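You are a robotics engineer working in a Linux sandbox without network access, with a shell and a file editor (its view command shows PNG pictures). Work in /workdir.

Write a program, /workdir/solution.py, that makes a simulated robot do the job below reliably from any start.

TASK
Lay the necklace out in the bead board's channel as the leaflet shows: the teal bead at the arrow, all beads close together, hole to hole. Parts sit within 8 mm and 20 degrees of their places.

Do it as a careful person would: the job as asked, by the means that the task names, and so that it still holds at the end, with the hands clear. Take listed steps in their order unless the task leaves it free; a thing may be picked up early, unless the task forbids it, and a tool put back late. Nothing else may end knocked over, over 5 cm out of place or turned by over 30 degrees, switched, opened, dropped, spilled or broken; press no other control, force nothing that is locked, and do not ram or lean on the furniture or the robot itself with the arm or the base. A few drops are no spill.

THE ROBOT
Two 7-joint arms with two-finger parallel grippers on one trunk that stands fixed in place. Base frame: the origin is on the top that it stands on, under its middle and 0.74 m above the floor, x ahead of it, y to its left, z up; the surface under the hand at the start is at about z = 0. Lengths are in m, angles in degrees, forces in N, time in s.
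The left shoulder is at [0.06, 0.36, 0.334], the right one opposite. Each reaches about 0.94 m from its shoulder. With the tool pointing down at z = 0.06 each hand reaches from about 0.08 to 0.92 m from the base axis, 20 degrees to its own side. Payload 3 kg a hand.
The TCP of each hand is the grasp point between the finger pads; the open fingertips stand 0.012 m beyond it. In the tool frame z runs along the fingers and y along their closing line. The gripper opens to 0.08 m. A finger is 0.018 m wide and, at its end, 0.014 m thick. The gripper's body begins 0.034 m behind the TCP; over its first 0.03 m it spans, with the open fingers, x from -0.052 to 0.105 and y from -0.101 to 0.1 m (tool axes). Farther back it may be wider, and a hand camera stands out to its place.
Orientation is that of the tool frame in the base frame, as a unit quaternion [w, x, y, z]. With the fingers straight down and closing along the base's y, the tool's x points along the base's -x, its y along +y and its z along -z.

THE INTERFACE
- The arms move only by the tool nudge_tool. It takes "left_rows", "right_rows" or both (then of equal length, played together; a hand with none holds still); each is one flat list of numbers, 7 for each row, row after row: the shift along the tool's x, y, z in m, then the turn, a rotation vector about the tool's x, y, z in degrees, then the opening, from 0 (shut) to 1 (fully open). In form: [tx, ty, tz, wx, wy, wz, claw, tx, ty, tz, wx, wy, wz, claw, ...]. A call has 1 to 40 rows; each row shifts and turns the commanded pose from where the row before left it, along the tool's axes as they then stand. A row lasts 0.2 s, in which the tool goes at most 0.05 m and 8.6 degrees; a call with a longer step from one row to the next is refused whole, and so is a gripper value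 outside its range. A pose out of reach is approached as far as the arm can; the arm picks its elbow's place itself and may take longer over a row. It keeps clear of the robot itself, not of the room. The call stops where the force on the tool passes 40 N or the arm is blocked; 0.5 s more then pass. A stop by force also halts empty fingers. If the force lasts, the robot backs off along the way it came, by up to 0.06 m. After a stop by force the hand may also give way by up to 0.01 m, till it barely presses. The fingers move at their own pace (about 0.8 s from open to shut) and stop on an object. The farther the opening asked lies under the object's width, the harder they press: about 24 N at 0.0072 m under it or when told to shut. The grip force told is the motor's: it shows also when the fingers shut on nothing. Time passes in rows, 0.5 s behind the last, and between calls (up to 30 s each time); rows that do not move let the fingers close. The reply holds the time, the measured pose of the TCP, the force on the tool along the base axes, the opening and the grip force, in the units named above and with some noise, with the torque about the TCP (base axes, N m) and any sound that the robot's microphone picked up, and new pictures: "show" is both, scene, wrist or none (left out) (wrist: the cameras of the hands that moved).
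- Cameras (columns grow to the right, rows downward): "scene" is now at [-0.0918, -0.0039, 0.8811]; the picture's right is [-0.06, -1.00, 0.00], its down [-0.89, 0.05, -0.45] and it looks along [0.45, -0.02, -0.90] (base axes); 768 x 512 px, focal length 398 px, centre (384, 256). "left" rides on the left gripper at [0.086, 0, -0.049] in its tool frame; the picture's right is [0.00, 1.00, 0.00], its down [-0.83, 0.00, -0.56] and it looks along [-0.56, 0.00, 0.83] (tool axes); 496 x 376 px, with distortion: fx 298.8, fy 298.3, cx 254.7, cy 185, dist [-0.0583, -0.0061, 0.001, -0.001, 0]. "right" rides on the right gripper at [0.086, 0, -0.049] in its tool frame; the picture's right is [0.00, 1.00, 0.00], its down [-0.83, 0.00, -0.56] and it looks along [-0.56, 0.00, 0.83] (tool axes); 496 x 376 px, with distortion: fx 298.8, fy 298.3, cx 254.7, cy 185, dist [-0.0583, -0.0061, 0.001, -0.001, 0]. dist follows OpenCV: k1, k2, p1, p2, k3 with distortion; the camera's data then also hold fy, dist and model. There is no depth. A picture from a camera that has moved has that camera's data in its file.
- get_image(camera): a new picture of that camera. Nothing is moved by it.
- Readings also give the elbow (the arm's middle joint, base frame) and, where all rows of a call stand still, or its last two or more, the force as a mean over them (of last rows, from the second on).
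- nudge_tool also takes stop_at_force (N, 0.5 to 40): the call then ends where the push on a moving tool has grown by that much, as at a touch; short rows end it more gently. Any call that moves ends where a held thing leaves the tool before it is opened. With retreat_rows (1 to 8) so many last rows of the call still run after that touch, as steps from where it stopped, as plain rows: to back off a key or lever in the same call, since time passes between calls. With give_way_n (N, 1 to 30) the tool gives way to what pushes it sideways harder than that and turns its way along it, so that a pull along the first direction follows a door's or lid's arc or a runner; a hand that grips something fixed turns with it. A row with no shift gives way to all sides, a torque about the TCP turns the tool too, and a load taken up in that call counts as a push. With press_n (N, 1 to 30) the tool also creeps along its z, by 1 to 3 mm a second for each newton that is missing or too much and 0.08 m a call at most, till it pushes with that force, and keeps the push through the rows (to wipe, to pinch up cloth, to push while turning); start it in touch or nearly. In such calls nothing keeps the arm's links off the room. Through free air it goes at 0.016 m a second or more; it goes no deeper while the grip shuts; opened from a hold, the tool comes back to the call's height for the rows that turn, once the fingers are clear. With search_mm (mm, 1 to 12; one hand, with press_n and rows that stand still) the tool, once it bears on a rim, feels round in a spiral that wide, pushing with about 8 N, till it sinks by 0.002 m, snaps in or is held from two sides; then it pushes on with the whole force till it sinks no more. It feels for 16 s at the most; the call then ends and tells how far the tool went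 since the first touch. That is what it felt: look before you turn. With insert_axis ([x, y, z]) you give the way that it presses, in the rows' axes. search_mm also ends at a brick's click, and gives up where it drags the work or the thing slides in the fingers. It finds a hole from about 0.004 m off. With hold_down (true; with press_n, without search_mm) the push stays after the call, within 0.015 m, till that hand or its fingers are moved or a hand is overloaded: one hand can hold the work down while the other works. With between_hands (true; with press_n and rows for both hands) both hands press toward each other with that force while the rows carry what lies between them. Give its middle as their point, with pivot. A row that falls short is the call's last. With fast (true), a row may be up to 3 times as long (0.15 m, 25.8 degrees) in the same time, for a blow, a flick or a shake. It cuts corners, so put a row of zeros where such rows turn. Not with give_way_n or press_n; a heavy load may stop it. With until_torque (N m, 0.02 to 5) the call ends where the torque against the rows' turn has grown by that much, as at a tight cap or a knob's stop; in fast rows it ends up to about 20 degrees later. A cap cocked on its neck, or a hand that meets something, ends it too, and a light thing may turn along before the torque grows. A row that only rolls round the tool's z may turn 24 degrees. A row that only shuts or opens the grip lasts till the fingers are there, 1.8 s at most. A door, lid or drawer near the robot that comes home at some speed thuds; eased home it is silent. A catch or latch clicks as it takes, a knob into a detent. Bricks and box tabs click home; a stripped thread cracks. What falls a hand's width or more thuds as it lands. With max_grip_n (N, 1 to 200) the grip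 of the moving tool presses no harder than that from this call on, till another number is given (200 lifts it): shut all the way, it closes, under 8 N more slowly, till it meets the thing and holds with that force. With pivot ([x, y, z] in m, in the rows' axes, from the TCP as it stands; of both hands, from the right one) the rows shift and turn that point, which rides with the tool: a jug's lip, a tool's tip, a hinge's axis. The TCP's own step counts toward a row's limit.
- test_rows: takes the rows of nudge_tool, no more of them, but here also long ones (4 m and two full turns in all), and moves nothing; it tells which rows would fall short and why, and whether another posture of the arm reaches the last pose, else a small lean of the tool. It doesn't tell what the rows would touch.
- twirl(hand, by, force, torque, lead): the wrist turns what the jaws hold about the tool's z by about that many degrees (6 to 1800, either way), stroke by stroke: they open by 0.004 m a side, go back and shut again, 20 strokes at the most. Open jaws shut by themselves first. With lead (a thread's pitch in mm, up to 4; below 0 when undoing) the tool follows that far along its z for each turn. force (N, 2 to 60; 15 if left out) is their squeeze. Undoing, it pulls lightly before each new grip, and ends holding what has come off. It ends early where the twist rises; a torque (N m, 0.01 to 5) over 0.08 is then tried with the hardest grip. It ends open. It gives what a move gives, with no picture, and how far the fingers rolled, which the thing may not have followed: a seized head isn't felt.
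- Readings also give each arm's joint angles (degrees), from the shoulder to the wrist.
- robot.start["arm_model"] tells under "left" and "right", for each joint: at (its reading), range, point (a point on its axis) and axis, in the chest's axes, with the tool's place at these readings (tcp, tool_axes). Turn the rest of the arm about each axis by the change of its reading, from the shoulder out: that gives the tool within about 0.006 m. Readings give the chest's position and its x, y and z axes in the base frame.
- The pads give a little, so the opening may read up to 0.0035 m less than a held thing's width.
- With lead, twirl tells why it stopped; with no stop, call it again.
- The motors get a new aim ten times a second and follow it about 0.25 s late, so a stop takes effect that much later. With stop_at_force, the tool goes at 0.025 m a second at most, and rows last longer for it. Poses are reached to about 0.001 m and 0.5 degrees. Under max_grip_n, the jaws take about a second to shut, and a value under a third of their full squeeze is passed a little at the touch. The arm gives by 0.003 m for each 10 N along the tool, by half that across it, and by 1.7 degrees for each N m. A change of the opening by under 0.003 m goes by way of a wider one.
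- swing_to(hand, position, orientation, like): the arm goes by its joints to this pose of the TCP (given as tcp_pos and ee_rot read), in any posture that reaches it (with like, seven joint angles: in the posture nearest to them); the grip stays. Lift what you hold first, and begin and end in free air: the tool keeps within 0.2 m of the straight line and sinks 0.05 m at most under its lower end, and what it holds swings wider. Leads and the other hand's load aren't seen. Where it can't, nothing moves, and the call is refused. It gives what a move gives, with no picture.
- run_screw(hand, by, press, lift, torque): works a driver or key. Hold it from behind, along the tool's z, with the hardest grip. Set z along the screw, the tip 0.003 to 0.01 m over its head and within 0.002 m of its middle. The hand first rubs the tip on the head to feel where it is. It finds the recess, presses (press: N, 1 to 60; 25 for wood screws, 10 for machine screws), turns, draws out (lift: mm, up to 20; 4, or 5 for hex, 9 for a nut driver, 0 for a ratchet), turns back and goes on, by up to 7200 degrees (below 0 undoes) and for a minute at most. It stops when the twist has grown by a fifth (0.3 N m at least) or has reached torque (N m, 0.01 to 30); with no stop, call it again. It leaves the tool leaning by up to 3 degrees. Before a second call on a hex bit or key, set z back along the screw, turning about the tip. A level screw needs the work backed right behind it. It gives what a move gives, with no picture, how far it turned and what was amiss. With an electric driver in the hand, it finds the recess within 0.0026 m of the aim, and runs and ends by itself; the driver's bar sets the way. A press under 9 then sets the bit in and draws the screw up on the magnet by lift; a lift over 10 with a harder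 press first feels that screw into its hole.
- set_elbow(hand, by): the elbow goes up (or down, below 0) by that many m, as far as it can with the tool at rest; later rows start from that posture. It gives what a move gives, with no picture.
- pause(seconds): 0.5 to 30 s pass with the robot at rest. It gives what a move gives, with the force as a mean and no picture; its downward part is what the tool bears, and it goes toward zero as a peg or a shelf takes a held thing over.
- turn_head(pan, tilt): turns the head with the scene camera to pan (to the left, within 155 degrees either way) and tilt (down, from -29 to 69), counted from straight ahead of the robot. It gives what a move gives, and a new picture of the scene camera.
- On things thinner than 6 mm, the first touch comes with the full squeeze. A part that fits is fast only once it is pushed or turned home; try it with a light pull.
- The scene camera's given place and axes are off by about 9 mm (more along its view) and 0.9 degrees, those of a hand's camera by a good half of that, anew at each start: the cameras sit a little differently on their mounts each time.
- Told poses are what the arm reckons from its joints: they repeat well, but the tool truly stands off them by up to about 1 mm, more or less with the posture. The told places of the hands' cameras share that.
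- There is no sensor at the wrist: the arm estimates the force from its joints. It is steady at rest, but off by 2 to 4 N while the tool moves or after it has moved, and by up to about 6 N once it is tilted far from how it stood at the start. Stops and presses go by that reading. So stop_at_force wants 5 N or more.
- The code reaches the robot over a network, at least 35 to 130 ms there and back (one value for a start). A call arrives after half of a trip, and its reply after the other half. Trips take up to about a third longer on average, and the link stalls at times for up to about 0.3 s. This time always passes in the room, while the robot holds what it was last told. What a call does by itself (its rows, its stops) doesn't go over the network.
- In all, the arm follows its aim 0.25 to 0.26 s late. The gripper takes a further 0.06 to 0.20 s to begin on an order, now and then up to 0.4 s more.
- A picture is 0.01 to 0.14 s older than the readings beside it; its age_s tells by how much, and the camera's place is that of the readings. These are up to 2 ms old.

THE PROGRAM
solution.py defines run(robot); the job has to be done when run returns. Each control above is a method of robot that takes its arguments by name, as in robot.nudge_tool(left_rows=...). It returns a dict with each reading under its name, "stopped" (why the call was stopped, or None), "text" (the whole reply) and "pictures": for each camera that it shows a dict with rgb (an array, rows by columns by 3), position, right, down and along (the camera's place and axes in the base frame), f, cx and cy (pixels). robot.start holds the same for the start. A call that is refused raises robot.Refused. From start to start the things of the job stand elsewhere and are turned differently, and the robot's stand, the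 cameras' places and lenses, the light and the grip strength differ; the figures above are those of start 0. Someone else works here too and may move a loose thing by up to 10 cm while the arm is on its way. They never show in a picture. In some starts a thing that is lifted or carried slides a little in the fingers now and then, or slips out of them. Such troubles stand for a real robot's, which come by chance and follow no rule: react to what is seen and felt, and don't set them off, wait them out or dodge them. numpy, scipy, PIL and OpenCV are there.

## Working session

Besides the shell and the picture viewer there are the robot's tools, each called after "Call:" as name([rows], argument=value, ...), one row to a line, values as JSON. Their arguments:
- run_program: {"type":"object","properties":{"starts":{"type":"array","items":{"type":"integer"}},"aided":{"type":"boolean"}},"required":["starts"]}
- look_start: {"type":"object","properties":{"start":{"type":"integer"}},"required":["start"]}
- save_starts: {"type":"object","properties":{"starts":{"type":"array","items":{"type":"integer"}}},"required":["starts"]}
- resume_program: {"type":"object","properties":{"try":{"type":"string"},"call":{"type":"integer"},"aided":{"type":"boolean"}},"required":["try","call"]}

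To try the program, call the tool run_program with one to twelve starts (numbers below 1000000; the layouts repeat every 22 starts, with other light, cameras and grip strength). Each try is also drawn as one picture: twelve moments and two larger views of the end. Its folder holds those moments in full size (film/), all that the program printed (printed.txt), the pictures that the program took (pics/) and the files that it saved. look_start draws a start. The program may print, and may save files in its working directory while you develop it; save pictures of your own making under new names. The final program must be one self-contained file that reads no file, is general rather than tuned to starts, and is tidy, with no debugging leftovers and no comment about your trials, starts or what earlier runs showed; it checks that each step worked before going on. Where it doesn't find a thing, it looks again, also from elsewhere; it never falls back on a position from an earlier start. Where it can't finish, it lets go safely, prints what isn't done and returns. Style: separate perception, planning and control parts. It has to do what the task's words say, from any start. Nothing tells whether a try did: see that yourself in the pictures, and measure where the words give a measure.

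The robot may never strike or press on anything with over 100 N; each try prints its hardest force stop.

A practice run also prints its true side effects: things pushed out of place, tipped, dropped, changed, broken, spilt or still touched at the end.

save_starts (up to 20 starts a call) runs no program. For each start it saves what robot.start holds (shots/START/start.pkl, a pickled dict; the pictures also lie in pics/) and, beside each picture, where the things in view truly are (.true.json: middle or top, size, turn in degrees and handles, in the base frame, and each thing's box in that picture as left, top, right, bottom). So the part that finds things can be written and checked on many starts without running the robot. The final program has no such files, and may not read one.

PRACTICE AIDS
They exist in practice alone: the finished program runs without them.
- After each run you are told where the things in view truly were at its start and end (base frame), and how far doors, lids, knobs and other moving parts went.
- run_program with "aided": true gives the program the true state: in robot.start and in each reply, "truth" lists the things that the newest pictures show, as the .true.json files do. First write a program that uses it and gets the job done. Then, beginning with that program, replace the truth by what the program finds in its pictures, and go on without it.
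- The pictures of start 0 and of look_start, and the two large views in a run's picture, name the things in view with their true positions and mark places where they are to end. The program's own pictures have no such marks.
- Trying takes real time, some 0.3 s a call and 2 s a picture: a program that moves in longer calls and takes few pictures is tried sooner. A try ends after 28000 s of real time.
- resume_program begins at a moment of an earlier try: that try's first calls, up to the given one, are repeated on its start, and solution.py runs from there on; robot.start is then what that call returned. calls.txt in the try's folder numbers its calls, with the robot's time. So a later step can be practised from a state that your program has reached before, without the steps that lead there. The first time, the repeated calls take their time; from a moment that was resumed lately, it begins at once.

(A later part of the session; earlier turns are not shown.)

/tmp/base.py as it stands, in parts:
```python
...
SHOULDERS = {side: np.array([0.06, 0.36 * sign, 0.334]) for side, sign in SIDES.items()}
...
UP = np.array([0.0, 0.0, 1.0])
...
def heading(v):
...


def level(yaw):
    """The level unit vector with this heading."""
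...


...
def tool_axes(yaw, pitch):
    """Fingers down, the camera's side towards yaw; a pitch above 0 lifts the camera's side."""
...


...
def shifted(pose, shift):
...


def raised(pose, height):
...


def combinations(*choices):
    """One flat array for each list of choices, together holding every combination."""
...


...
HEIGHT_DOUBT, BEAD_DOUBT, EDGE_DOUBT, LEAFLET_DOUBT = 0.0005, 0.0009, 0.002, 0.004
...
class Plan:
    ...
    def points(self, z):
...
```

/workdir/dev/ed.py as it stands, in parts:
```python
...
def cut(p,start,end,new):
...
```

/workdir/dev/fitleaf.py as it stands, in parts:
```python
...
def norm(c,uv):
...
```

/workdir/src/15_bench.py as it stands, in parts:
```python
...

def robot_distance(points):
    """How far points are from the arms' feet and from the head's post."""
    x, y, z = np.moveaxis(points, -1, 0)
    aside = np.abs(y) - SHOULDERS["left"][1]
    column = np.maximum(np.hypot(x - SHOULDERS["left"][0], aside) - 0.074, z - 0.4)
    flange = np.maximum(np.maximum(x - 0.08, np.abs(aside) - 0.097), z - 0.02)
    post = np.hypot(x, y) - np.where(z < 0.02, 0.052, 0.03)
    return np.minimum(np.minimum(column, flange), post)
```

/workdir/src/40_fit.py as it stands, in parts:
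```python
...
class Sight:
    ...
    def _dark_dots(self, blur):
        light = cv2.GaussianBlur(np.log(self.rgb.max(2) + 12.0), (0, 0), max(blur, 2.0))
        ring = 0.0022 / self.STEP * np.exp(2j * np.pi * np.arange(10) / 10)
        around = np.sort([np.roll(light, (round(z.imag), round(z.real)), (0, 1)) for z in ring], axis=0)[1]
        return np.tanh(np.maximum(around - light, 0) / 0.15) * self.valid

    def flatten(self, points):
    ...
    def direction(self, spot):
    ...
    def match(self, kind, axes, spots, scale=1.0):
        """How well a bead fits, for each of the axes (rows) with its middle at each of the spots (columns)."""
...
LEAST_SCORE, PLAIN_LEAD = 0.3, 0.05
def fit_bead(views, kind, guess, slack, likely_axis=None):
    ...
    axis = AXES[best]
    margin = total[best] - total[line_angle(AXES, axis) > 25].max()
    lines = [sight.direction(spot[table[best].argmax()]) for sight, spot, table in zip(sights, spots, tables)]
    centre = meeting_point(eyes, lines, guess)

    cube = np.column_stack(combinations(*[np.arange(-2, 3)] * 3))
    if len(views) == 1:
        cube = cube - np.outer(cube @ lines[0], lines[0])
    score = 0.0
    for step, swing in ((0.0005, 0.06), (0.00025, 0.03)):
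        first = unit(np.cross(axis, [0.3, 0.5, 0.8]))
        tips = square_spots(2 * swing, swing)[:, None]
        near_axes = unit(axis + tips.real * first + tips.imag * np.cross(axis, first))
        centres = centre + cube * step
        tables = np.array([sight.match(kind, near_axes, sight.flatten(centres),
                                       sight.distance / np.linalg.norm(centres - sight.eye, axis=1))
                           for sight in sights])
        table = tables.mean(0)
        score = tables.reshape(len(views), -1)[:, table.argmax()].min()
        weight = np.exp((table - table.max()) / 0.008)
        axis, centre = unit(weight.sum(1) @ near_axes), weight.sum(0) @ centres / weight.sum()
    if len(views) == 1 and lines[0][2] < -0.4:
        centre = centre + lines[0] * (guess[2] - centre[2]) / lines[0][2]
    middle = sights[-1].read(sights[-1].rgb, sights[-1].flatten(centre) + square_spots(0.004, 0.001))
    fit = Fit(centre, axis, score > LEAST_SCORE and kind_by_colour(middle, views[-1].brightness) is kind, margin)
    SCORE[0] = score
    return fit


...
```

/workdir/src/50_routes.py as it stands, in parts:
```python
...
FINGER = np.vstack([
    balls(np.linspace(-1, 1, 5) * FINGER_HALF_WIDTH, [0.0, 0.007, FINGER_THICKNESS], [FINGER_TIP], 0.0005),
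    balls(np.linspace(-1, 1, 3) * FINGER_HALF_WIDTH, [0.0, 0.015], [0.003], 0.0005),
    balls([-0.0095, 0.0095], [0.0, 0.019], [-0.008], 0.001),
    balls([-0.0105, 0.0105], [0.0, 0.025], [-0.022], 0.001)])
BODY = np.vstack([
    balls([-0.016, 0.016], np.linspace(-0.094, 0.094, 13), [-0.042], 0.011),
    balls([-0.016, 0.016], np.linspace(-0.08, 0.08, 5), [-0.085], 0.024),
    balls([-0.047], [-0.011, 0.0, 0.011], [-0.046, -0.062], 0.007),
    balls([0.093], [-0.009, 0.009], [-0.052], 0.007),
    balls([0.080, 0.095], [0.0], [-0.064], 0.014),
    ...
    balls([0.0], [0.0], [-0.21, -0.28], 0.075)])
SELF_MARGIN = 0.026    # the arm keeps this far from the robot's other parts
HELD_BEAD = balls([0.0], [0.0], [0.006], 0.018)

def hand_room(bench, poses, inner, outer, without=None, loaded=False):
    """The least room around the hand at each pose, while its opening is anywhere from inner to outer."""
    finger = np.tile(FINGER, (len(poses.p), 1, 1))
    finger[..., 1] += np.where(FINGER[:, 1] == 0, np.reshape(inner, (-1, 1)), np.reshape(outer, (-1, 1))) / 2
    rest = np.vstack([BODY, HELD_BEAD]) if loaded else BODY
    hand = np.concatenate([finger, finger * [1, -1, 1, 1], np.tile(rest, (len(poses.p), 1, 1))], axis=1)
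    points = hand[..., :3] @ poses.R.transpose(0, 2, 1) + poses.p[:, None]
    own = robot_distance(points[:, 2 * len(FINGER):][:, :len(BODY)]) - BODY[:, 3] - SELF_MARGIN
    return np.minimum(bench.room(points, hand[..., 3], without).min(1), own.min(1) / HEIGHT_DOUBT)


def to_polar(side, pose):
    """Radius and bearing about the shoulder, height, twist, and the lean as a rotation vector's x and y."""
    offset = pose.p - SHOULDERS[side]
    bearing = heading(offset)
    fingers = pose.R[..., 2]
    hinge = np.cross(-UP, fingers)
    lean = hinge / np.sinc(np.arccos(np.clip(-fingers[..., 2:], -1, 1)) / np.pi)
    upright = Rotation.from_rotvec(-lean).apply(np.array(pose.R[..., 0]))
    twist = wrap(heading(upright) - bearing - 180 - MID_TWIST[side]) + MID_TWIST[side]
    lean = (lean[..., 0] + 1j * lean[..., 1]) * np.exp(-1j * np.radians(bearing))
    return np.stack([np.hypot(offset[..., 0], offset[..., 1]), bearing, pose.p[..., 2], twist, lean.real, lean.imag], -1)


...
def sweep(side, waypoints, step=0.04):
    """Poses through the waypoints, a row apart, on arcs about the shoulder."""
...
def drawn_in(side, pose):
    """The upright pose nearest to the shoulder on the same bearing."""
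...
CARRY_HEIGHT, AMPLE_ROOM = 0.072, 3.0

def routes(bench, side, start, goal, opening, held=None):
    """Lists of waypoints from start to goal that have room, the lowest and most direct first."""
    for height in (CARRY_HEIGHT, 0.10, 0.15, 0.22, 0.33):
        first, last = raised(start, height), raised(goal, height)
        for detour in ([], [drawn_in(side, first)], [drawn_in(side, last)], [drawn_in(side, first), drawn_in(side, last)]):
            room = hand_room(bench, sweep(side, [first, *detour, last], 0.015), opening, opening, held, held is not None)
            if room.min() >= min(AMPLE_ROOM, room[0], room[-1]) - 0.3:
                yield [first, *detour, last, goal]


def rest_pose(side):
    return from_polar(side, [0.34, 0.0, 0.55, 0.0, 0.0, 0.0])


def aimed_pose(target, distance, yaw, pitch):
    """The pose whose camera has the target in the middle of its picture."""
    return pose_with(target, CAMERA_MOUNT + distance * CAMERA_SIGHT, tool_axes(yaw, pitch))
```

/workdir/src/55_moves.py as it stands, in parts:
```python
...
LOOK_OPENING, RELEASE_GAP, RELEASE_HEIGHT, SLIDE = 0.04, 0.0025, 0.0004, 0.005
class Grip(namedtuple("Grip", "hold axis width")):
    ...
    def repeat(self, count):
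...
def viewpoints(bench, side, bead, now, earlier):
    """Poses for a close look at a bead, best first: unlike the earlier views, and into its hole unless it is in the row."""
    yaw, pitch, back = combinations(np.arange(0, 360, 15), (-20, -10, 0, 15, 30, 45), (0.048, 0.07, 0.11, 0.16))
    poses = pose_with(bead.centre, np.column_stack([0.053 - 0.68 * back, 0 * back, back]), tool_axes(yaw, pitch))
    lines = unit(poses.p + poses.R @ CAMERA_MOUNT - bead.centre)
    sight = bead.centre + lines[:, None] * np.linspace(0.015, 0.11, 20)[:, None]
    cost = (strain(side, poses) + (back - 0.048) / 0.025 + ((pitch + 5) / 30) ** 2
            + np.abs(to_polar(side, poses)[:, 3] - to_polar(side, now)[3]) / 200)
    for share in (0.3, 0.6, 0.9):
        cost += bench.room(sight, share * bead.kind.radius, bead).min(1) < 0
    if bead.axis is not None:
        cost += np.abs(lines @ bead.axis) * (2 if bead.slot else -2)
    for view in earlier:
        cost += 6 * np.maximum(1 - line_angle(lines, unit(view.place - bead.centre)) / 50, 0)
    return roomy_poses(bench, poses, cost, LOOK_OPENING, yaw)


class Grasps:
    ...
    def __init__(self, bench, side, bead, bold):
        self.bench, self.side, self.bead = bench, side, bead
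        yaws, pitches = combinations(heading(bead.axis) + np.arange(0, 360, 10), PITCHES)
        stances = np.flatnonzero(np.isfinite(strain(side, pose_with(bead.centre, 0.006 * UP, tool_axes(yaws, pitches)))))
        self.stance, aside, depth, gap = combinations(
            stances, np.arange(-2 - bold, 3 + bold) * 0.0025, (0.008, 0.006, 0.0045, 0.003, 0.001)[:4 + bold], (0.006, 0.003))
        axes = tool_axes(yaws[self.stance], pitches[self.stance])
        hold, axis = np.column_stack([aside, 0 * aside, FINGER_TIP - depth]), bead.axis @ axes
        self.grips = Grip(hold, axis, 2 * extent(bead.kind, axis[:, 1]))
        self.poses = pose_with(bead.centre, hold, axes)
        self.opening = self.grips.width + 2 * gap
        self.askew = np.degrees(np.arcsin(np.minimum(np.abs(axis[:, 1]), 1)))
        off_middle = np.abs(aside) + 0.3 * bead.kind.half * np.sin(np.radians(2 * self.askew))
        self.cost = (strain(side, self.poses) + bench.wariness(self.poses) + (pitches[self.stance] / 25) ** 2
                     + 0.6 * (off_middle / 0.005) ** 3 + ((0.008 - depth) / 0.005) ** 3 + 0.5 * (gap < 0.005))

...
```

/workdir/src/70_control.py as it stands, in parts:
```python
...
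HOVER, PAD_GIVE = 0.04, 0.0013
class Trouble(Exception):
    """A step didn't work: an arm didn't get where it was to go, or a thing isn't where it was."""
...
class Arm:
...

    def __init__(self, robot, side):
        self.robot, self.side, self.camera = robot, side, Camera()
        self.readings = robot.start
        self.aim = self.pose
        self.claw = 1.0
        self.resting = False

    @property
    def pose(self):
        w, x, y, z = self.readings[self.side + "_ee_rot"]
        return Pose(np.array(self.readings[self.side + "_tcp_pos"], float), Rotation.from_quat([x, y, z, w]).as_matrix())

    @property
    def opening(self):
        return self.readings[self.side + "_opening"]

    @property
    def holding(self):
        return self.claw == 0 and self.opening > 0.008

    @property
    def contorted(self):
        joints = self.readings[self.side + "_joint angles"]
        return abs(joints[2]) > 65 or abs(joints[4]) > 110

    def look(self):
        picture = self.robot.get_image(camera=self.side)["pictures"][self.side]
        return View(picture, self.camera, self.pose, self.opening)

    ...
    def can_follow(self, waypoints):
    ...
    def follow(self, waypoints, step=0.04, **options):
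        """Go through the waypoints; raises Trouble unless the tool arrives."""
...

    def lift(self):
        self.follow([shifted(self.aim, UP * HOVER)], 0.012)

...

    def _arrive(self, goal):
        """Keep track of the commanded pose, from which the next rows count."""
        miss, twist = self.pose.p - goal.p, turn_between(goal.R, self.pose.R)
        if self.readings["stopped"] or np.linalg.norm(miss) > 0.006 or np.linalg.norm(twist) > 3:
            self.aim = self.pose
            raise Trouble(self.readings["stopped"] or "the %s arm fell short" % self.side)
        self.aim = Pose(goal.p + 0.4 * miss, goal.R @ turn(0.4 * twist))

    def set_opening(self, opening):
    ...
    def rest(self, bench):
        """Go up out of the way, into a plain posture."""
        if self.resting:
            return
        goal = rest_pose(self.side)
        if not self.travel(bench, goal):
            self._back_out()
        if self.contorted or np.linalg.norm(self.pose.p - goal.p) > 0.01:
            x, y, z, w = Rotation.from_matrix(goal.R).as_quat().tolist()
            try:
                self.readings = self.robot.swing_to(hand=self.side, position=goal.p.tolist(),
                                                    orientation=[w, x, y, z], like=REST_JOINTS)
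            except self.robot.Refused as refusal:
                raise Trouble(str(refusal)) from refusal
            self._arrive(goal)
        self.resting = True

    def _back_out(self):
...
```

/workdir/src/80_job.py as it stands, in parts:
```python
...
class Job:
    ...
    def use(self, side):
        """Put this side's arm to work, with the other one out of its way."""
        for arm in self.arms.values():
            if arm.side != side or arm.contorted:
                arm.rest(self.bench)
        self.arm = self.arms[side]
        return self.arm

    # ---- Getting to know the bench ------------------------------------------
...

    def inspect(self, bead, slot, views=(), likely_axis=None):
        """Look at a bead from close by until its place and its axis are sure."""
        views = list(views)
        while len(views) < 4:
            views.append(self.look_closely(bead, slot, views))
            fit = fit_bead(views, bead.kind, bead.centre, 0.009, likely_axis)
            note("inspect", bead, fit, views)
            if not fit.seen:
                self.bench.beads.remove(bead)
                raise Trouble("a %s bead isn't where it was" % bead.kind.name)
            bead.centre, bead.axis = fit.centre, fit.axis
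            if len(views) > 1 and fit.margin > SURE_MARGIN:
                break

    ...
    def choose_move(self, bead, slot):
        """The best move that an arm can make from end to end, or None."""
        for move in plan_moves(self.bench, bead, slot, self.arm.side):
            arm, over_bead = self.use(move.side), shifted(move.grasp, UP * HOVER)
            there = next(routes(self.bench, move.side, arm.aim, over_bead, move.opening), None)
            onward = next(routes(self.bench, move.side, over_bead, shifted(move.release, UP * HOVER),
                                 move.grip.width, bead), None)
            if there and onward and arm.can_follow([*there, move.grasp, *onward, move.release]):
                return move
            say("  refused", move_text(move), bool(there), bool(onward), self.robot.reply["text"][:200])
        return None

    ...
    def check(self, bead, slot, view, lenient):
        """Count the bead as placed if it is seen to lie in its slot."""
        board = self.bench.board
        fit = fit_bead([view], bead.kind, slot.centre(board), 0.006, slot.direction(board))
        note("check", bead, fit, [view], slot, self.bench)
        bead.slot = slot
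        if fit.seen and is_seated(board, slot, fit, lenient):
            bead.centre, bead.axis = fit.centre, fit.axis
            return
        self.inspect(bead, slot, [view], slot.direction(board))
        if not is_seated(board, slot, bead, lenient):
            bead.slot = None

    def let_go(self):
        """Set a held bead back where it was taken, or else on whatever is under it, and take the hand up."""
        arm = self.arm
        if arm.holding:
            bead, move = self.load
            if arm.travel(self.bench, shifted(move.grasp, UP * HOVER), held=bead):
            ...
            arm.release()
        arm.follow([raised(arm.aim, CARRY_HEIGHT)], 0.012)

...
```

Call:
resume_program(try="016_start53", call=144)

```text
start 53: the program ran to its end; ended at 190 s after 81 calls; force stops 0; side effects: none; picture: runs/020_start53/film.png
truly, at the start (base frame, m): bead board middle [0.259, -0.067, 0.01], turned -86.0 degrees; large teal barrel bead middle [0.316, 0.147, 0.026], turned 76.0 degrees; gold melon bead middle [0.378, 0.17, 0.019], turned -90.0 degrees; gold melon bead middle [0.378, 0.114, 0.019], turned -90.0 degrees; red barrel bead middle [0.315, 0.229, 0.024], turned -33.0 degrees; red barrel bead middle [0.13, -0.269, 0.012], turned -112.0 degrees; white melon bead middle [0.42, -0.213, 0.011], turned -146.0 degrees; white melon bead middle [0.364, -0.373, 0.021], turned -28.0 degrees; blue barrel bead middle [0.393, -0.455, 0.021], turned -105.0 degrees; blue barrel bead middle [0.378, 0.226, 0.021], turned -90.0 degrees; orange faceted bead middle [0.467, 0.154, 0.01], turned 104.0 degrees; orange faceted bead middle [0.404, 0.319, 0.01], turned -25.0 degrees; green barrel bead middle [0.427, 0.268,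 0.019], turned -90.0 degrees; green barrel bead middle [0.111, -0.197, 0.01], turned 117.0 degrees; purple faceted bead middle [0.321, -0.51, 0.009], turned -46.0 degrees; purple faceted bead middle [0.207, 0.238, 0.009], turned -115.0 degrees
truly, at the end (base frame, m): bead board middle [0.259, -0.067, 0.01], turned -86.0 degrees; red barrel bead middle [0.315, 0.229, 0.024], turned -34.0 degrees; red barrel bead middle [0.13, -0.269, 0.012], turned -112.0 degrees; blue barrel bead middle [0.377, 0.226, 0.021], turned -90.0 degrees; orange faceted bead middle [0.467, 0.154, 0.01], turned 104.0 degrees; orange faceted bead middle [0.404, 0.319, 0.01], turned -25.0 degrees; green barrel bead middle [0.427, 0.268, 0.019], turned -90.0 degrees; green barrel bead middle [0.111, -0.197, 0.01], turned 117.0 degrees; pink barrel bead middle [0.427, 0.198, 0.017], turned -90.0 degrees; grooved sorting board middle [0.363, -0.375, 0.006], turned -105.0 degrees; leaflet middle [0.602, -0.102, 0.133], turned -96.0 degrees
50.0 59 0 model 0.1100 3/0.0 9/0.0 9/0.0 9/0.0 9/0.0
50.0 59 15 model 0.1125 -1/0.0 10/0.0 10/0.0 10/0.0 10/0.0
50.0 59 -15 model 0.1125 3/0.0 10/0.0 10/0.0 10/0.0 10/0.0
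50.0 59 30 model 0.1145 -13/0.0 early-23/0.0 early-21/0.0 early-21/0.0 early-21/0.0
50.0 59 -30 model 0.1145 3/0.0 early-21/0.0 early-21/0.0 early-21/0.0 early-23/0.0
50.0 53 0 model 0.1215 2/0.0 2/0.0 -3/0.0 -3/0.0 -3/0.0
50.0 53 -15 model 0.1235 3/0.0 3/0.0 1/0.0 1/0.0 1/0.0
50.0 45 0 model 0.1360 3/0.0 3/0.0 -1/0.0 -16/0.0? -12/0.0?
5.0 59 0 model 0.1100 0/0.0 8/0.0 8/0.0 8/0.0 8/0.0
5.0 59 15 model 0.1125 0/0.0 10/0.0 10/0.0 10/0.0 10/0.0
5.0 59 -15 model 0.1125 -1/0.0 7/0.0 7/0.0 7/0.0 7/0.0
5.0 59 30 model 0.1145 0/0.0 early-24/0.0 early-24/0.0 early-24/0.0 early-24/0.0
5.0 59 -30 model 0.1145 0/0.0 early-26/0.0 early-26/0.0 early-26/0.0 early-26/0.0
5.0 53 0 model 0.1215 0/0.0 0/0.0 -4/0.0 -4/0.0 -4/0.0
5.0 53 -15 model 0.1235 -1/0.0 -1/0.0 -2/0.0 -2/0.0 -2/0.0
5.0 45 0 model 0.1360 0/0.0 0/0.0 -2/0.0 -16/0.0? -12/0.0?
```

```bash
cd /workdir && cp -r src src_016 && cat > dev/p17.py <<'E'
from ed import *
# robot's own shapes
cut('src/15_bench.py','def robot_distance(points):',None,'''def pillar_distance(points):
    """How far points are from the columns under the shoulders and from the head's post."""
    x, y, z = np.moveaxis(points, -1, 0)
    column = np.maximum(np.hypot(x - SHOULDERS["left"][0], np.abs(y) - SHOULDERS["left"][1]) - 0.074, z - 0.4)
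    return np.minimum(column, np.hypot(x, y) - 0.03)


def robot_distance(points):
    """How far points are from those pillars and from their feet."""
    x, y, z = np.moveaxis(points, -1, 0)
    feet = np.minimum(np.maximum(x - 0.08, np.abs(np.abs(y) - SHOULDERS["left"][1]) - 0.097), np.hypot(x, y) - 0.052)
    return np.minimum(pillar_distance(points), np.maximum(feet, z - 0.02))
''')
E
cat dev/ed.py
```

```text
def sub(p,a,b,n=1):
    p='/workdir/'+p; s=open(p).read(); assert s.count(a)>=1,(p,a); open(p,'w').write(s.replace(a,b) if n==0 else s.replace(a,b,n))
def cut(p,start,end,new):
    p='/workdir/'+p; s=open(p).read(); i=s.index(start); j=s.index(end,i) if end else len(s); open(p,'w').write(s[:i]+new+s[j:])
```

```bash
cd /workdir && cat >> dev/p17.py <<'E'
sub('src/50_routes.py','''SELF_MARGIN = 0.026    # the arm keeps this far from the robot's other parts
''','''BODY_MARGIN, FINGER_MARGIN = 0.027, 0.0305    # the arm keeps these balls this far from the pillars
''')
cut('src/50_routes.py','''    own = robot_distance(points[:, 2''','def to_polar','''    margins = np.repeat([FINGER_MARGIN, BODY_MARGIN, 0.0], [2 * len(FINGER), len(BODY), loaded])
    own = pillar_distance(points) - hand[..., 3] - margins
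    return np.minimum(bench.room(points, hand[..., 3], without), own / HEIGHT_DOUBT).min(1)


''')
cut('src/50_routes.py','def routes(','def rest_pose','''def routes(bench, side, start, goal, opening, held=None):
    """Lists of waypoints from start to goal that have room: the lowest and most direct first, tight ones last."""
    tight = []
    for height in (CARRY_HEIGHT, 0.10, 0.15, 0.22, 0.33):
        ends = [raised(start, height), raised(goal, height)]
        near, ahead = [drawn_in(side, end) for end in ends], [shifted(end, [0.08, 0.0, 0.0]) for end in ends]
        for detour in ([], near[:1], near[1:], near, ahead[:1], ahead[1:], ahead):
            path = sweep(side, [ends[0], *detour, ends[1]], 0.015)
            room = hand_room(bench, path, opening, opening, held, held is not None)
            if room.min() >= min(AMPLE_ROOM, room[0], room[-1]) - 0.3:
                yield [ends[0], *detour, ends[1], goal]
            elif room.min() >= min(1.0, room[0] - 0.5, room[-1] - 0.5):
                tight.append([ends[0], *detour, ends[1], goal])
    yield from tight


''')
# bolder grasps
cut('src/55_moves.py','''        self.stance, aside, depth, gap = combinations(''','''        axes = tool_axes(yaws[self''','''        depths = (0.008, 0.006, 0.0045, 0.003) + (0.001, *np.array([-0.1, -0.25, -0.4]) * bead.kind.radius) * bold
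        self.stance, aside, depth, gap = combinations(
            stances, np.arange(-2 - 2 * bold, 3 + 2 * bold) * 0.0025, depths, (0.006, 0.003))
''')
sub('src/55_moves.py','np.abs(lines @ bead.axis) * (2 if bead.slot else -2)','np.abs(lines @ bead.axis) * (4 if bead.slot else -2)')
# fit
sub('src/40_fit.py','''np.arange(10) / 10)
        around = np.sort([np.roll(light, (round(z.imag), round(z.real)), (0, 1)) for z in ring], axis=0)[1]''','''np.arange(20) / 20)
        around = np.min([np.roll(light, (round(z.imag), round(z.real)), (0, 1)) for z in ring], axis=0)''')
cut('src/40_fit.py','''        tables = np.array([sight.match(kind, near_axes''','''        weight = np.exp((table''','''        table = np.mean([sight.match(kind, near_axes, sight.flatten(centres),
                                     sight.distance / np.linalg.norm(centres - sight.eye, axis=1))
                         for sight in sights], axis=0)
''')
sub('src/40_fit.py','    score = 0.0\n','')
sub('src/40_fit.py','score > LEAST_SCORE','table.max() > LEAST_SCORE')
sub('src/40_fit.py','SCORE[0] = score','SCORE[0] = table.max()')
# control
cut('src/70_control.py','''    @property
    def contorted''','''    def look(self)''','''    @property
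    def swivel(self):
        """How far the upper arm is turned about its length."""
        return abs(self.readings[self.side + "_joint angles"][2])

    @property
    def contorted(self):
        return self.swivel > 90 or abs(self.readings[self.side + "_joint angles"][4]) > 110

''')
cut('src/70_control.py','''    def lift(self):''','''    def _arrive''','''    def rise(self, height):
        """Go up to a height: straight, or else slanting away from the nearer shoulder."""
        away = level(heading(self.aim.p - SHOULDERS["left" if self.aim.p[1] > 0 else "right"]))
        for slant in (0.0, 0.5, 1.5, -0.5):
            goal = shifted(self.aim, (UP + slant * away) * max(height - self.aim.p[2], 0.0))
            if self.can_follow([goal]):
                return self.follow([goal], 0.012)
        raise Trouble("the %s arm is stuck" % self.side)

    def lift(self):
        self.rise(self.aim.p[2] + HOVER)

    def release(self):
        """Open the fingers a little and take them up."""
        self.set_opening(self.opening + PAD_GIVE + 2 * RELEASE_GAP)
        self.lift()

    def raise_elbow(self, swivel):
        """Bring the elbow back up if it has wandered by more than this."""
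        for _ in range(2):
            if swivel < self.swivel and not self.contorted:
                self.readings = self.robot.set_elbow(hand=self.side, by=0.3)

''')
sub('src/70_control.py','''            self._arrive(goal)
        self.resting = True''','''            self._arrive(goal)
        self.raise_elbow(20)
        self.resting = True''')
sub('src/80_job.py','''        self.arm = self.arms[side]
        return self.arm''','''        self.arm = self.arms[side]
        self.arm.raise_elbow(55)
        return self.arm''')
sub('src/80_job.py','arm.follow([raised(arm.aim, CARRY_HEIGHT)], 0.012)','arm.rise(CARRY_HEIGHT)')
sub('src/80_job.py','''slot, views=(), likely_axis=None):
        """Look at a bead from close by until its place and its axis are sure."""
        views = list(views)''','''slot, likely_axis=None):
        """Look at a bead from close by until its place and its axis are sure."""
        views = []''')
sub('src/80_job.py','self.inspect(bead, slot, [view], slot.direction(board))','self.inspect(bead, slot, slot.direction(board))')
sub('src/80_job.py','self.robot.reply["text"][:200])','self.robot.reply["text"][:130] if there and onward else "")')
E
cd dev && python p17.py && python e_plan.py 14 9 0 4 12 15 19 21
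```

```text
14 red* l g-30 r-5 k70 a-8 d-5; orange* r g-25 r20 k0 a2 d6; green l g-5 r-5 k10 a-2 d4; purple* r g-5 r0 k90 a0 d6; pink l g15 r15 k10 a-2 d3; pink l g0 r0 k10 a-2 d4 12
9 red* l g-35 r-20 k40 a-8 d-3; blue* r g5 r5 k90 a-2 d6; orange* r g0 r5 k80 a-2 d8; orange* l g0 r0 k70 a-5 d8; purple* r g35 r-20 k0 a-2 d4; purple r g-15 r-15 k10 a-2 d3 14
0 gold r g15 r15 k0 a-5 d3; red* l g-10 r0 k90 a0 d8; blue* r g5 r5 k0 a0 d8; orange* r g-20 r-15 k30 a2 d6; purple r g-25 r-25 k0 a2 d3; purple r g-20 r-20 k0 a0 d3; black l g-5 r-5 k10 a2 d3; pink r g0 r0 k10 a-5 d4 7
4 blue* r g15 r0 k90 a2 d6; orange r g-15 r-15 k0 a0 d4; green l g-20 r-20 k0 a-2 d3; green l g-5 r-5 k10 a0 d4; purple* r g-15 r0 k90 a-2 d4; black* l g0 r0 k90 a-5 d6 9
12 blue* r g5 r5 k90 a0 d8; orange r g15 r15 k10 a0 d4; orange* r g0 r0 k60 a0 d8; green l g-20 r-20 k0 a0 d3; green l g-5 r-5 k10 a0 d4; purple* r g-25 r-20 k0 a0 d3; purple r g25 r25 k0 a-2 d3 7
15 gold* r g0 r0 k60 a2 d8; red* l g-20 r0 k90 a0 d4; red r g-10 r-10 k10 a-2 d6; blue* r g20 r5 k70 a2 d6; orange r g0 r0 k10 a-2 d6; green* l g-5 r0 k90 a0 d4; purple* l g0 r0 k90 a0 d3; purple* r g-25 r0 k80 a-2 d3 10
19 red l g-25 r-25 k10 a-2 d4; orange* r g-10 r0 k90 a0 d6; orange* l g0 r0 k90 a0 d8; purple* r g20 r0 k90 a0 d4; purple* r g-25 r-20 k10 a0 d3; pink* l g0 r0 k90 a0 d6 9
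21 gold* r g0 r0 k80 a5 d8; red l g-30 r-30 k10 a-2 d3; white* l g30 r-20 k0 a-2 d6; blue r g-10 r-10 k10 a0 d6; orange r g-5 r-5 k10 a0 d6; purple* l g-25 r0 k90 a2 d4; purple* r g-30 r-20 k10 a0 d3; black* l g-5 r0 k90 a0 d6 11
```

```bash
cd /workdir && cat src/*.py dev/shim.py > solution.py && python -c "import solution"
```

```text
(no output)
```

Call:
run_program(starts=[58,75,44,65,49,51], aided=true)

```text
start 58: the program ran to its end; ended at 1961 s after 1476 calls; force stops 0; side effects: none; picture: runs/021_start58/film.png
truly, at the start (base frame, m): bead board middle [0.268, -0.012, 0.01], turned -93.0 degrees; large teal barrel bead middle [0.208, 0.205, 0.014], turned 33.0 degrees; gold melon bead middle [0.32, 0.217, 0.019], turned -90.0 degrees; gold melon bead middle [0.32, 0.161, 0.019], turned -90.0 degrees; red barrel bead middle [0.14, 0.237, 0.012], turned 154.0 degrees; red barrel bead middle [0.173, -0.348, 0.012], turned -107.0 degrees; white melon bead middle [0.438, -0.178, 0.011], turned -165.0 degrees; white melon bead middle [0.32, -0.312, 0.021], turned -162.0 degrees; blue barrel bead middle [0.331, -0.477, 0.011], turned 163.0 degrees; blue barrel bead middle [0.32, 0.273, 0.021], turned -90.0 degrees; orange faceted bead middle [0.439, 0.132, 0.01], turned -154.0 degrees; orange faceted bead middle [0.32, 0.329, 0.019], turned -90.0 degrees; green barrel bead middle [0.454, 0.264, 0.01], turned 172.0 degrees; green barrel bead middle [0.162, -0.187, 0.01], turned 161.0 degrees; purple faceted bead middle [0.32, -0.369, 0.018], turned -90.0 degrees; purple faceted bead middle [0.23, 0.364, 0.01], turned 57.0 degrees
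truly, at the end (base frame, m): bead board middle [0.268, -0.012, 0.01], turned -93.0 degrees; large teal barrel bead middle [0.196, -0.008, 0.032], turned 87.0 degrees; gold melon bead middle [0.199, -0.035, 0.027], turned -76.0 degrees; gold melon bead middle [0.202, 0.017, 0.027], turned -110.0 degrees; red barrel bead middle [0.207, -0.055, 0.03], turned 118.0 degrees; red barrel bead middle [0.146, -0.321, 0.012], turned -151.0 degrees; white melon bead middle [0.228, 0.054, 0.028], turned 36.0 degrees; white melon bead middle [0.222, -0.073, 0.028], turned 138.0 degrees; blue barrel bead middle [0.24, -0.087, 0.029], turned -31.0 degrees; blue barrel bead middle [0.248, 0.065, 0.029], turned 25.0 degrees; orange faceted bead middle [0.261, -0.095, 0.028], turned -11.0 degrees; orange faceted bead middle [0.27, 0.071, 0.028], turned 7.0 degrees; green barrel bead middle [0.292, 0.072, 0.027], turned -3.0 degrees; green barrel bead middle [0.284, -0.098, 0.027], turned 177.0 degrees; purple faceted bead middle [0.304, -0.099, 0.026], turned 177.0 degrees; purple faceted bead middle [0.313, 0.071, 0.026], turned -3.0 degrees
Not done: the red bead on the left isn't in place

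start 75: the program ran to its end; ended at 951 s after 768 calls; force stops 0; side effects: none; picture: runs/021_start75/film.png
truly, at the start (base frame, m): bead board middle [0.259, -0.067, 0.01], turned -86.0 degrees; large teal barrel bead middle [0.317, 0.147, 0.026], turned 76.0 degrees; gold melon bead middle [0.378, 0.17, 0.019], turned -90.0 degrees; gold melon bead middle [0.378, 0.114, 0.019], turned -90.0 degrees; red barrel bead middle [0.315, 0.229, 0.024], turned -34.0 degrees; red barrel bead middle [0.13, -0.269, 0.012], turned -112.0 degrees; white melon bead middle [0.42, -0.213, 0.011], turned -146.0 degrees; white melon bead middle [0.364, -0.373, 0.021], turned -28.0 degrees; blue barrel bead middle [0.393, -0.455, 0.021], turned -105.0 degrees; blue barrel bead middle [0.378, 0.226, 0.021], turned -90.0 degrees; orange faceted bead middle [0.467, 0.154, 0.01], turned 104.0 degrees; orange faceted bead middle [0.404, 0.319, 0.01], turned -25.0 degrees; green barrel bead middle [0.427, 0.268, 0.019], turned -90.0 degrees; green barrel bead middle [0.11, -0.197, 0.01], turned 117.0 degrees; purple faceted bead middle [0.207, 0.238, 0.009], turned -115.0 degrees; black barrel bead middle [0.385, -0.294, 0.018], turned -105.0 degrees
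truly, at the end (base frame, m): bead board middle [0.259, -0.067, 0.01], turned -86.0 degrees; large teal barrel bead middle [0.187, -0.073, 0.032], turned 96.0 degrees; gold melon bead middle [0.193, -0.098, 0.027], turned 111.0 degrees; gold melon bead middle [0.19, -0.046, 0.028], turned -103.0 degrees; red barrel bead middle [0.197, -0.025, 0.03], turned 62.0 degrees; red barrel bead middle [0.204, -0.117, 0.03], turned -54.0 degrees; white melon bead middle [0.212, -0.007, 0.028], turned -137.0 degrees; white melon bead middle [0.22, -0.134, 0.028], turned -35.0 degrees; blue barrel bead middle [0.24, -0.145, 0.029], turned -24.0 degrees; blue barrel bead middle [0.229, 0.007, 0.029], turned 32.0 degrees; orange faceted bead middle [0.263, -0.151, 0.028], turned -3.0 degrees; orange faceted bead middle [0.251, 0.016, 0.028], turned 12.0 degrees; green barrel bead middle [0.272, 0.019, 0.027], turned -176.0 degrees; green barrel bead middle [0.285, -0.151, 0.027], turned 3.0 degrees; purple faceted bead middle [0.306, -0.149, 0.026], turned 5.0 degrees; purple faceted bead middle [0.293, 0.02, 0.026], turned -177.0 degrees
The necklace is laid out.

start 44: the program ran to its end; ended at 1405 s after 1054 calls; force stops 2, the hardest at 45 N; side effects: none; picture: runs/021_start44/film.png
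truly, at the start (base frame, m): bead board middle [0.238, -0.074, 0.01], turned -98.0 degrees; large teal barrel bead middle [0.109, 0.111, 0.014], turned -147.0 degrees; gold melon bead middle [0.272, 0.167, 0.019], turned -89.0 degrees; gold melon bead middle [0.273, 0.111, 0.019], turned -89.0 degrees; red barrel bead middle [0.21, 0.215, 0.025], turned -63.0 degrees; red barrel bead middle [0.207, -0.356, 0.025], turned -70.0 degrees; white melon bead middle [0.401, -0.255, 0.011], turned -130.0 degrees; white melon bead middle [0.27, -0.307, 0.02], turned -90.0 degrees; blue barrel bead middle [0.383, -0.469, 0.011], turned -50.0 degrees; blue barrel bead middle [0.271, 0.223, 0.021], turned -89.0 degrees; orange faceted bead middle [0.323, 0.127, 0.019], turned -89.0 degrees; orange faceted bead middle [0.261, 0.318, 0.01], turned -122.0 degrees; green barrel bead middle [0.411, 0.287, 0.01], turned 173.0 degrees; green barrel bead middle [0.22, -0.307, 0.02], turned 56.0 degrees; purple faceted bead middle [0.314, -0.474, 0.009], turned 93.0 degrees; purple faceted bead middle [0.089, 0.229, 0.009], turned -42.0 degrees
truly, at the end (base frame, m): bead board middle [0.217, -0.084, 0.01], turned -93.0 degrees; large teal barrel bead middle [0.145, -0.08, 0.032], turned -96.0 degrees; gold melon bead middle [0.148, -0.107, 0.027], turned -76.0 degrees; gold melon bead middle [0.15, -0.055, 0.028], turned -116.0 degrees; red barrel bead middle [0.157, -0.128, 0.03], turned -59.0 degrees; red barrel bead middle [0.161, -0.035, 0.03], turned -126.0 degrees; white melon bead middle [0.177, -0.018, 0.028], turned -144.0 degrees; white melon bead middle [0.171, -0.146, 0.028], turned 136.0 degrees; blue barrel bead middle [0.19, -0.16, 0.029], turned -30.0 degrees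; blue barrel bead middle [0.196, -0.007, 0.029], turned 25.0 degrees; orange faceted bead middle [0.219, -0.001, 0.028], turned 5.0 degrees; orange faceted bead middle [0.211, -0.168, 0.028], turned 168.0 degrees; green barrel bead middle [0.241, 0.0, 0.027], turned -2.0 degrees; green barrel bead middle [0.233, -0.17, 0.027], turned -3.0 degrees; purple faceted bead middle [0.254, -0.171, 0.026], turned 177.0 degrees; purple faceted bead middle [0.262, -0.001, 0.026], turned -4.0 degrees
The necklace is laid out.

start 65: the program ran to its end; ended at 978 s after 762 calls; force stops 0; side effects: none; picture: runs/021_start65/film.png
truly, at the start (base frame, m): bead board middle [0.275, -0.029, 0.01], turned -91.0 degrees; large teal barrel bead middle [0.104, 0.076, 0.014], turned 33.0 degrees; gold melon bead middle [0.344, 0.213, 0.019], turned -87.0 degrees; gold melon bead middle [0.321, 0.103, 0.01], turned -14.0 degrees; red barrel bead middle [0.22, 0.267, 0.012], turned -49.0 degrees; red barrel bead middle [0.136, -0.262, 0.012], turned 34.0 degrees; white melon bead middle [0.418, -0.198, 0.01], turned 68.0 degrees; white melon bead middle [0.32, -0.257, 0.02], turned -90.0 degrees; blue barrel bead middle [0.412, -0.421, 0.011], turned -121.0 degrees; blue barrel bead middle [0.341, 0.269, 0.021], turned -87.0 degrees; orange faceted bead middle [0.395, 0.183, 0.019], turned 93.0 degrees; orange faceted bead middle [0.29, 0.374, 0.01], turned -48.0 degrees; green barrel bead middle [0.382, 0.409, 0.01], turned 110.0 degrees; green barrel bead middle [0.27, -0.285, 0.019], turned -90.0 degrees; purple faceted bead middle [0.253, -0.451, 0.009], turned -14.0 degrees; purple faceted bead middle [0.15, 0.272, 0.009], turned -24.0 degrees
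truly, at the end (base frame, m): bead board middle [0.275, -0.029, 0.01], turned -91.0 degrees; large teal barrel bead middle [0.203, -0.027, 0.032], turned -94.0 degrees; gold melon bead middle [0.207, -0.054, 0.027], turned -74.0 degrees; gold melon bead middle [0.208, -0.002, 0.028], turned 72.0 degrees; red barrel bead middle [0.217, 0.018, 0.03], turned 59.0 degrees; red barrel bead middle [0.216, -0.074, 0.03], turned -59.0 degrees; white melon bead middle [0.233, 0.036, 0.028], turned -142.0 degrees; white melon bead middle [0.231, -0.092, 0.028], turned 140.0 degrees; blue barrel bead middle [0.25, -0.105, 0.029], turned -29.0 degrees; blue barrel bead middle [0.252, 0.048, 0.029], turned 27.0 degrees; orange faceted bead middle [0.274, 0.055, 0.028], turned -173.0 degrees; orange faceted bead middle [0.272, -0.112, 0.028], turned -7.0 degrees; green barrel bead middle [0.297, 0.056, 0.027], turned -1.0 degrees; green barrel bead middle [0.293, -0.114, 0.027], turned 179.0 degrees; purple faceted bead middle [0.314, -0.115, 0.026], turned -1.0 degrees; purple faceted bead middle [0.318, 0.055, 0.026], turned -1.0 degrees
The necklace is laid out.

start 49: the program ran to its end; ended at 924 s after 684 calls; force stops 0; side effects: none; picture: runs/021_start49/film.png
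truly, at the start (base frame, m): bead board middle [0.294, 0.028, 0.01], turned -89.0 degrees; large teal barrel bead middle [0.217, 0.259, 0.024], turned -105.0 degrees; gold melon bead middle [0.276, 0.287, 0.019], turned -105.0 degrees; gold melon bead middle [0.251, 0.191, 0.009], turned -101.0 degrees; red barrel bead middle [0.235, 0.327, 0.022], turned -105.0 degrees; red barrel bead middle [0.335, -0.4, 0.012], turned -87.0 degrees; white melon bead middle [0.431, -0.136, 0.011], turned -65.0 degrees; white melon bead middle [0.32, -0.207, 0.02], turned -90.0 degrees; blue barrel bead middle [0.472, -0.226, 0.011], turned 123.0 degrees; blue barrel bead middle [0.29, 0.341, 0.021], turned -105.0 degrees; orange faceted bead middle [0.464, 0.159, 0.01], turned -73.0 degrees; orange faceted bead middle [0.301, 0.381, 0.02], turned 148.0 degrees; green barrel bead middle [0.484, 0.376, 0.01], turned -22.0 degrees; green barrel bead middle [0.232, -0.228, 0.009], turned -59.0 degrees; purple faceted bead middle [0.32, -0.319, 0.018], turned -90.0 degrees; purple faceted bead middle [0.253, 0.395, 0.018], turned -105.0 degrees
truly, at the end (base frame, m): bead board middle [0.294, 0.028, 0.01], turned -89.0 degrees; large teal barrel bead middle [0.222, 0.026, 0.032], turned -89.0 degrees; gold melon bead middle [0.227, 0.0, 0.027], turned -72.0 degrees; gold melon bead middle [0.225, 0.052, 0.028], turned 74.0 degrees; red barrel bead middle [0.234, 0.072, 0.03], turned -119.0 degrees; red barrel bead middle [0.237, -0.02, 0.03], turned 122.0 degrees; white melon bead middle [0.25, 0.09, 0.028], turned 40.0 degrees; white melon bead middle [0.253, -0.037, 0.028], turned 142.0 degrees; blue barrel bead middle [0.271, -0.049, 0.029], turned 151.0 degrees; blue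 barrel bead middle [0.269, 0.104, 0.029], turned 28.0 degrees; orange faceted bead middle [0.293, -0.056, 0.028], turned 171.0 degrees; orange faceted bead middle [0.29, 0.111, 0.028], turned -172.0 degrees; green barrel bead middle [0.311, 0.113, 0.027], turned -179.0 degrees; green barrel bead middle [0.315, -0.057, 0.027], turned 1.0 degrees; purple faceted bead middle [0.335, -0.057, 0.026], turned -179.0 degrees; purple faceted bead middle [0.333, 0.113, 0.026], turned 1.0 degrees
The necklace is laid out.

start 51: the program ran to its end; ended at 1017 s after 767 calls; force stops 1, the hardest at 40 N; side effects: none; picture: runs/021_start51/film.png
truly, at the start (base frame, m): bead board middle [0.272, 0.082, 0.01], turned -1.0 degrees; large teal barrel bead middle [0.229, 0.282, 0.016], turned -13.0 degrees; gold melon bead middle [0.32, 0.317, 0.019], turned -90.0 degrees; gold melon bead middle [0.32, 0.261, 0.019], turned -90.0 degrees; red barrel bead middle [0.27, 0.376, 0.023], turned -151.0 degrees; red barrel bead middle [0.166, -0.257, 0.012], turned 100.0 degrees; white melon bead middle [0.453, -0.141, 0.011], turned -91.0 degrees; white melon bead middle [0.32, -0.157, 0.02], turned -90.0 degrees; blue barrel bead middle [0.439, -0.288, 0.011], turned -85.0 degrees; blue barrel bead middle [0.32, 0.373, 0.021], turned -90.0 degrees; orange faceted bead middle [0.438, 0.312, 0.01], turned 130.0 degrees; orange faceted bead middle [0.369, 0.408, 0.02], turned 104.0 degrees; green barrel bead middle [0.494, 0.4, 0.01], turned 172.0 degrees; green barrel bead middle [0.215, -0.104, 0.01], turned -119.0 degrees; purple faceted bead middle [0.329, -0.354, 0.009], turned 15.0 degrees; black barrel bead middle [0.433, 0.041, 0.009],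 turned -173.0 degrees
truly, at the end (base frame, m): bead board middle [0.272, 0.082, 0.01], turned -1.0 degrees; large teal barrel bead middle [0.271, 0.01, 0.032], turned 0.0 degrees; gold melon bead middle [0.245, 0.014, 0.027], turned 162.0 degrees; gold melon bead middle [0.297, 0.013, 0.027], turned 16.0 degrees; red barrel bead middle [0.317, 0.022, 0.03], turned -151.0 degrees; red barrel bead middle [0.225, 0.024, 0.03], turned 149.0 degrees; white melon bead middle [0.207, 0.04, 0.028], turned -52.0 degrees; white melon bead middle [0.335, 0.038, 0.028], turned -130.0 degrees; blue barrel bead middle [0.348, 0.056, 0.029], turned -119.0 degrees; blue barrel bead middle [0.195, 0.059, 0.029], turned -64.0 degrees; orange faceted bead middle [0.355, 0.077, 0.028], turned 81.0 degrees; orange faceted bead middle [0.188, 0.081, 0.028], turned 96.0 degrees; green barrel bead middle [0.357, 0.098, 0.027], turned 89.0 degrees; green barrel bead middle [0.187, 0.103, 0.027], turned 89.0 degrees; purple faceted bead middle [0.358, 0.119, 0.026], turned 89.0 degrees; purple faceted bead middle [0.188, 0.124, 0.026], turned 89.0 degrees
The necklace is laid out.
```

```bash
cd /workdir; for r in runs/021*; do echo == $r; grep "TROUBLE\|UNSEEN\|REVIEW\|END\|STOPPED\|REFUSED" $r/log.txt | cut -c1-170 | head -16; grep -c refused $r/log.txt; done
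```

```text
== runs/021_start44
[8 9] STOPPED stopped in row 10 (left hand): the force on the tool passed its limit at 45 N (the readings are from after the stop); the commanded pose is now the measured
[8 9] TROUBLE Trouble('stopped in row 10 (left hand): the force on the tool passed its limit at 45 N (the readings are from after the stop); the commanded pose is now the
[214 300] STOPPED stopped in row 18 (left hand): the force on the tool passed its limit at 40 N (the readings are from after the stop); the commanded pose is now the meas
[214 300] TROUBLE Trouble('stopped in row 18 (left hand): the force on the tool passed its limit at 40 N (the readings are from after the stop); the commanded pose is now
[283 384]   UNSEEN hover gold l n1 sc 0.50 m 0.10 d(-0.0 -0.5 0.0) da 79 el 60 | err(0.3 -0.1 0.2) yaw -70
[283 384] TROUBLE Trouble('a gold bead has moved')
[992 1362] REVIEW
[1054 1405] END [] cpu 82.358136974
23
== runs/021_start49
[622 877] REVIEW
[684 924] END [] cpu 42.573482308
0
== runs/021_start51
[414 565]   UNSEEN check orange r n1 sc 0.42 m 0.00 d(0.7 -2.0 -1.0) da 2 el 1 | err(0.9 -1.9 -0.3) yaw 1 | along 1.7 across 0.3 angle 2
[689 958] STOPPED stopped in row 1 (right hand): the force on the tool passed its limit at 40 N (the readings are from after the stop); the commanded pose is now the meas
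[698 969] REVIEW
[767 1017] END [] cpu 44.960458295
12
== runs/021_start58
[156 208] TROUBLE Trouble('the fingers missed a red bead')
[259 366] TROUBLE NoWay('no red bead is to be had')
[295 421] TROUBLE NoWay('no red bead is to be had')
[331 476] TROUBLE NoWay('no red bead is to be had')
[762 1087] REVIEW
[822 1126] TROUBLE NoWay('no red bead is to be had')
[858 1178] TROUBLE NoWay('no red bead is to be had')
[894 1234] TROUBLE NoWay('no red bead is to be had')
[894 1234] REVIEW
[985 1326] TROUBLE NoWay('no red bead is to be had')
[1022 1381] TROUBLE NoWay('no red bead is to be had')
[1059 1436] TROUBLE NoWay('no red bead is to be had')
[1059 1436] REVIEW
[1149 1529] TROUBLE NoWay('no red bead is to be had')
[1185 1583] TROUBLE NoWay('no red bead is to be had')
[1221 1640] TROUBLE NoWay('no red bead is to be had')
2
== runs/021_start65
[241 321]   UNSEEN hover white l n1 sc 0.14 m 0.02 d(-5.1 -3.9 0.0) da 11 el 8
[241 321] TROUBLE Trouble('a white bead has moved')
[645 862] STOPPED stopped in row 12 (left hand): the held thing left the tool; the commanded pose is now the measured one
[645 862] TROUBLE Trouble('stopped in row 12 (left hand): the held thing left the tool; the commanded pose is now the measured one')
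[698 925] REVIEW
[762 978] END [] cpu 56.959385972
1
== runs/021_start75
[187 230]   UNSEEN inspect red r n1 sc 0.23 m 0.01 d(-8.8 -9.4 0.0) el 32
[187 230] TROUBLE Trouble("a red bead isn't where it was")
[706 909] REVIEW
[768 951] END [] cpu 52.60780485
0
```

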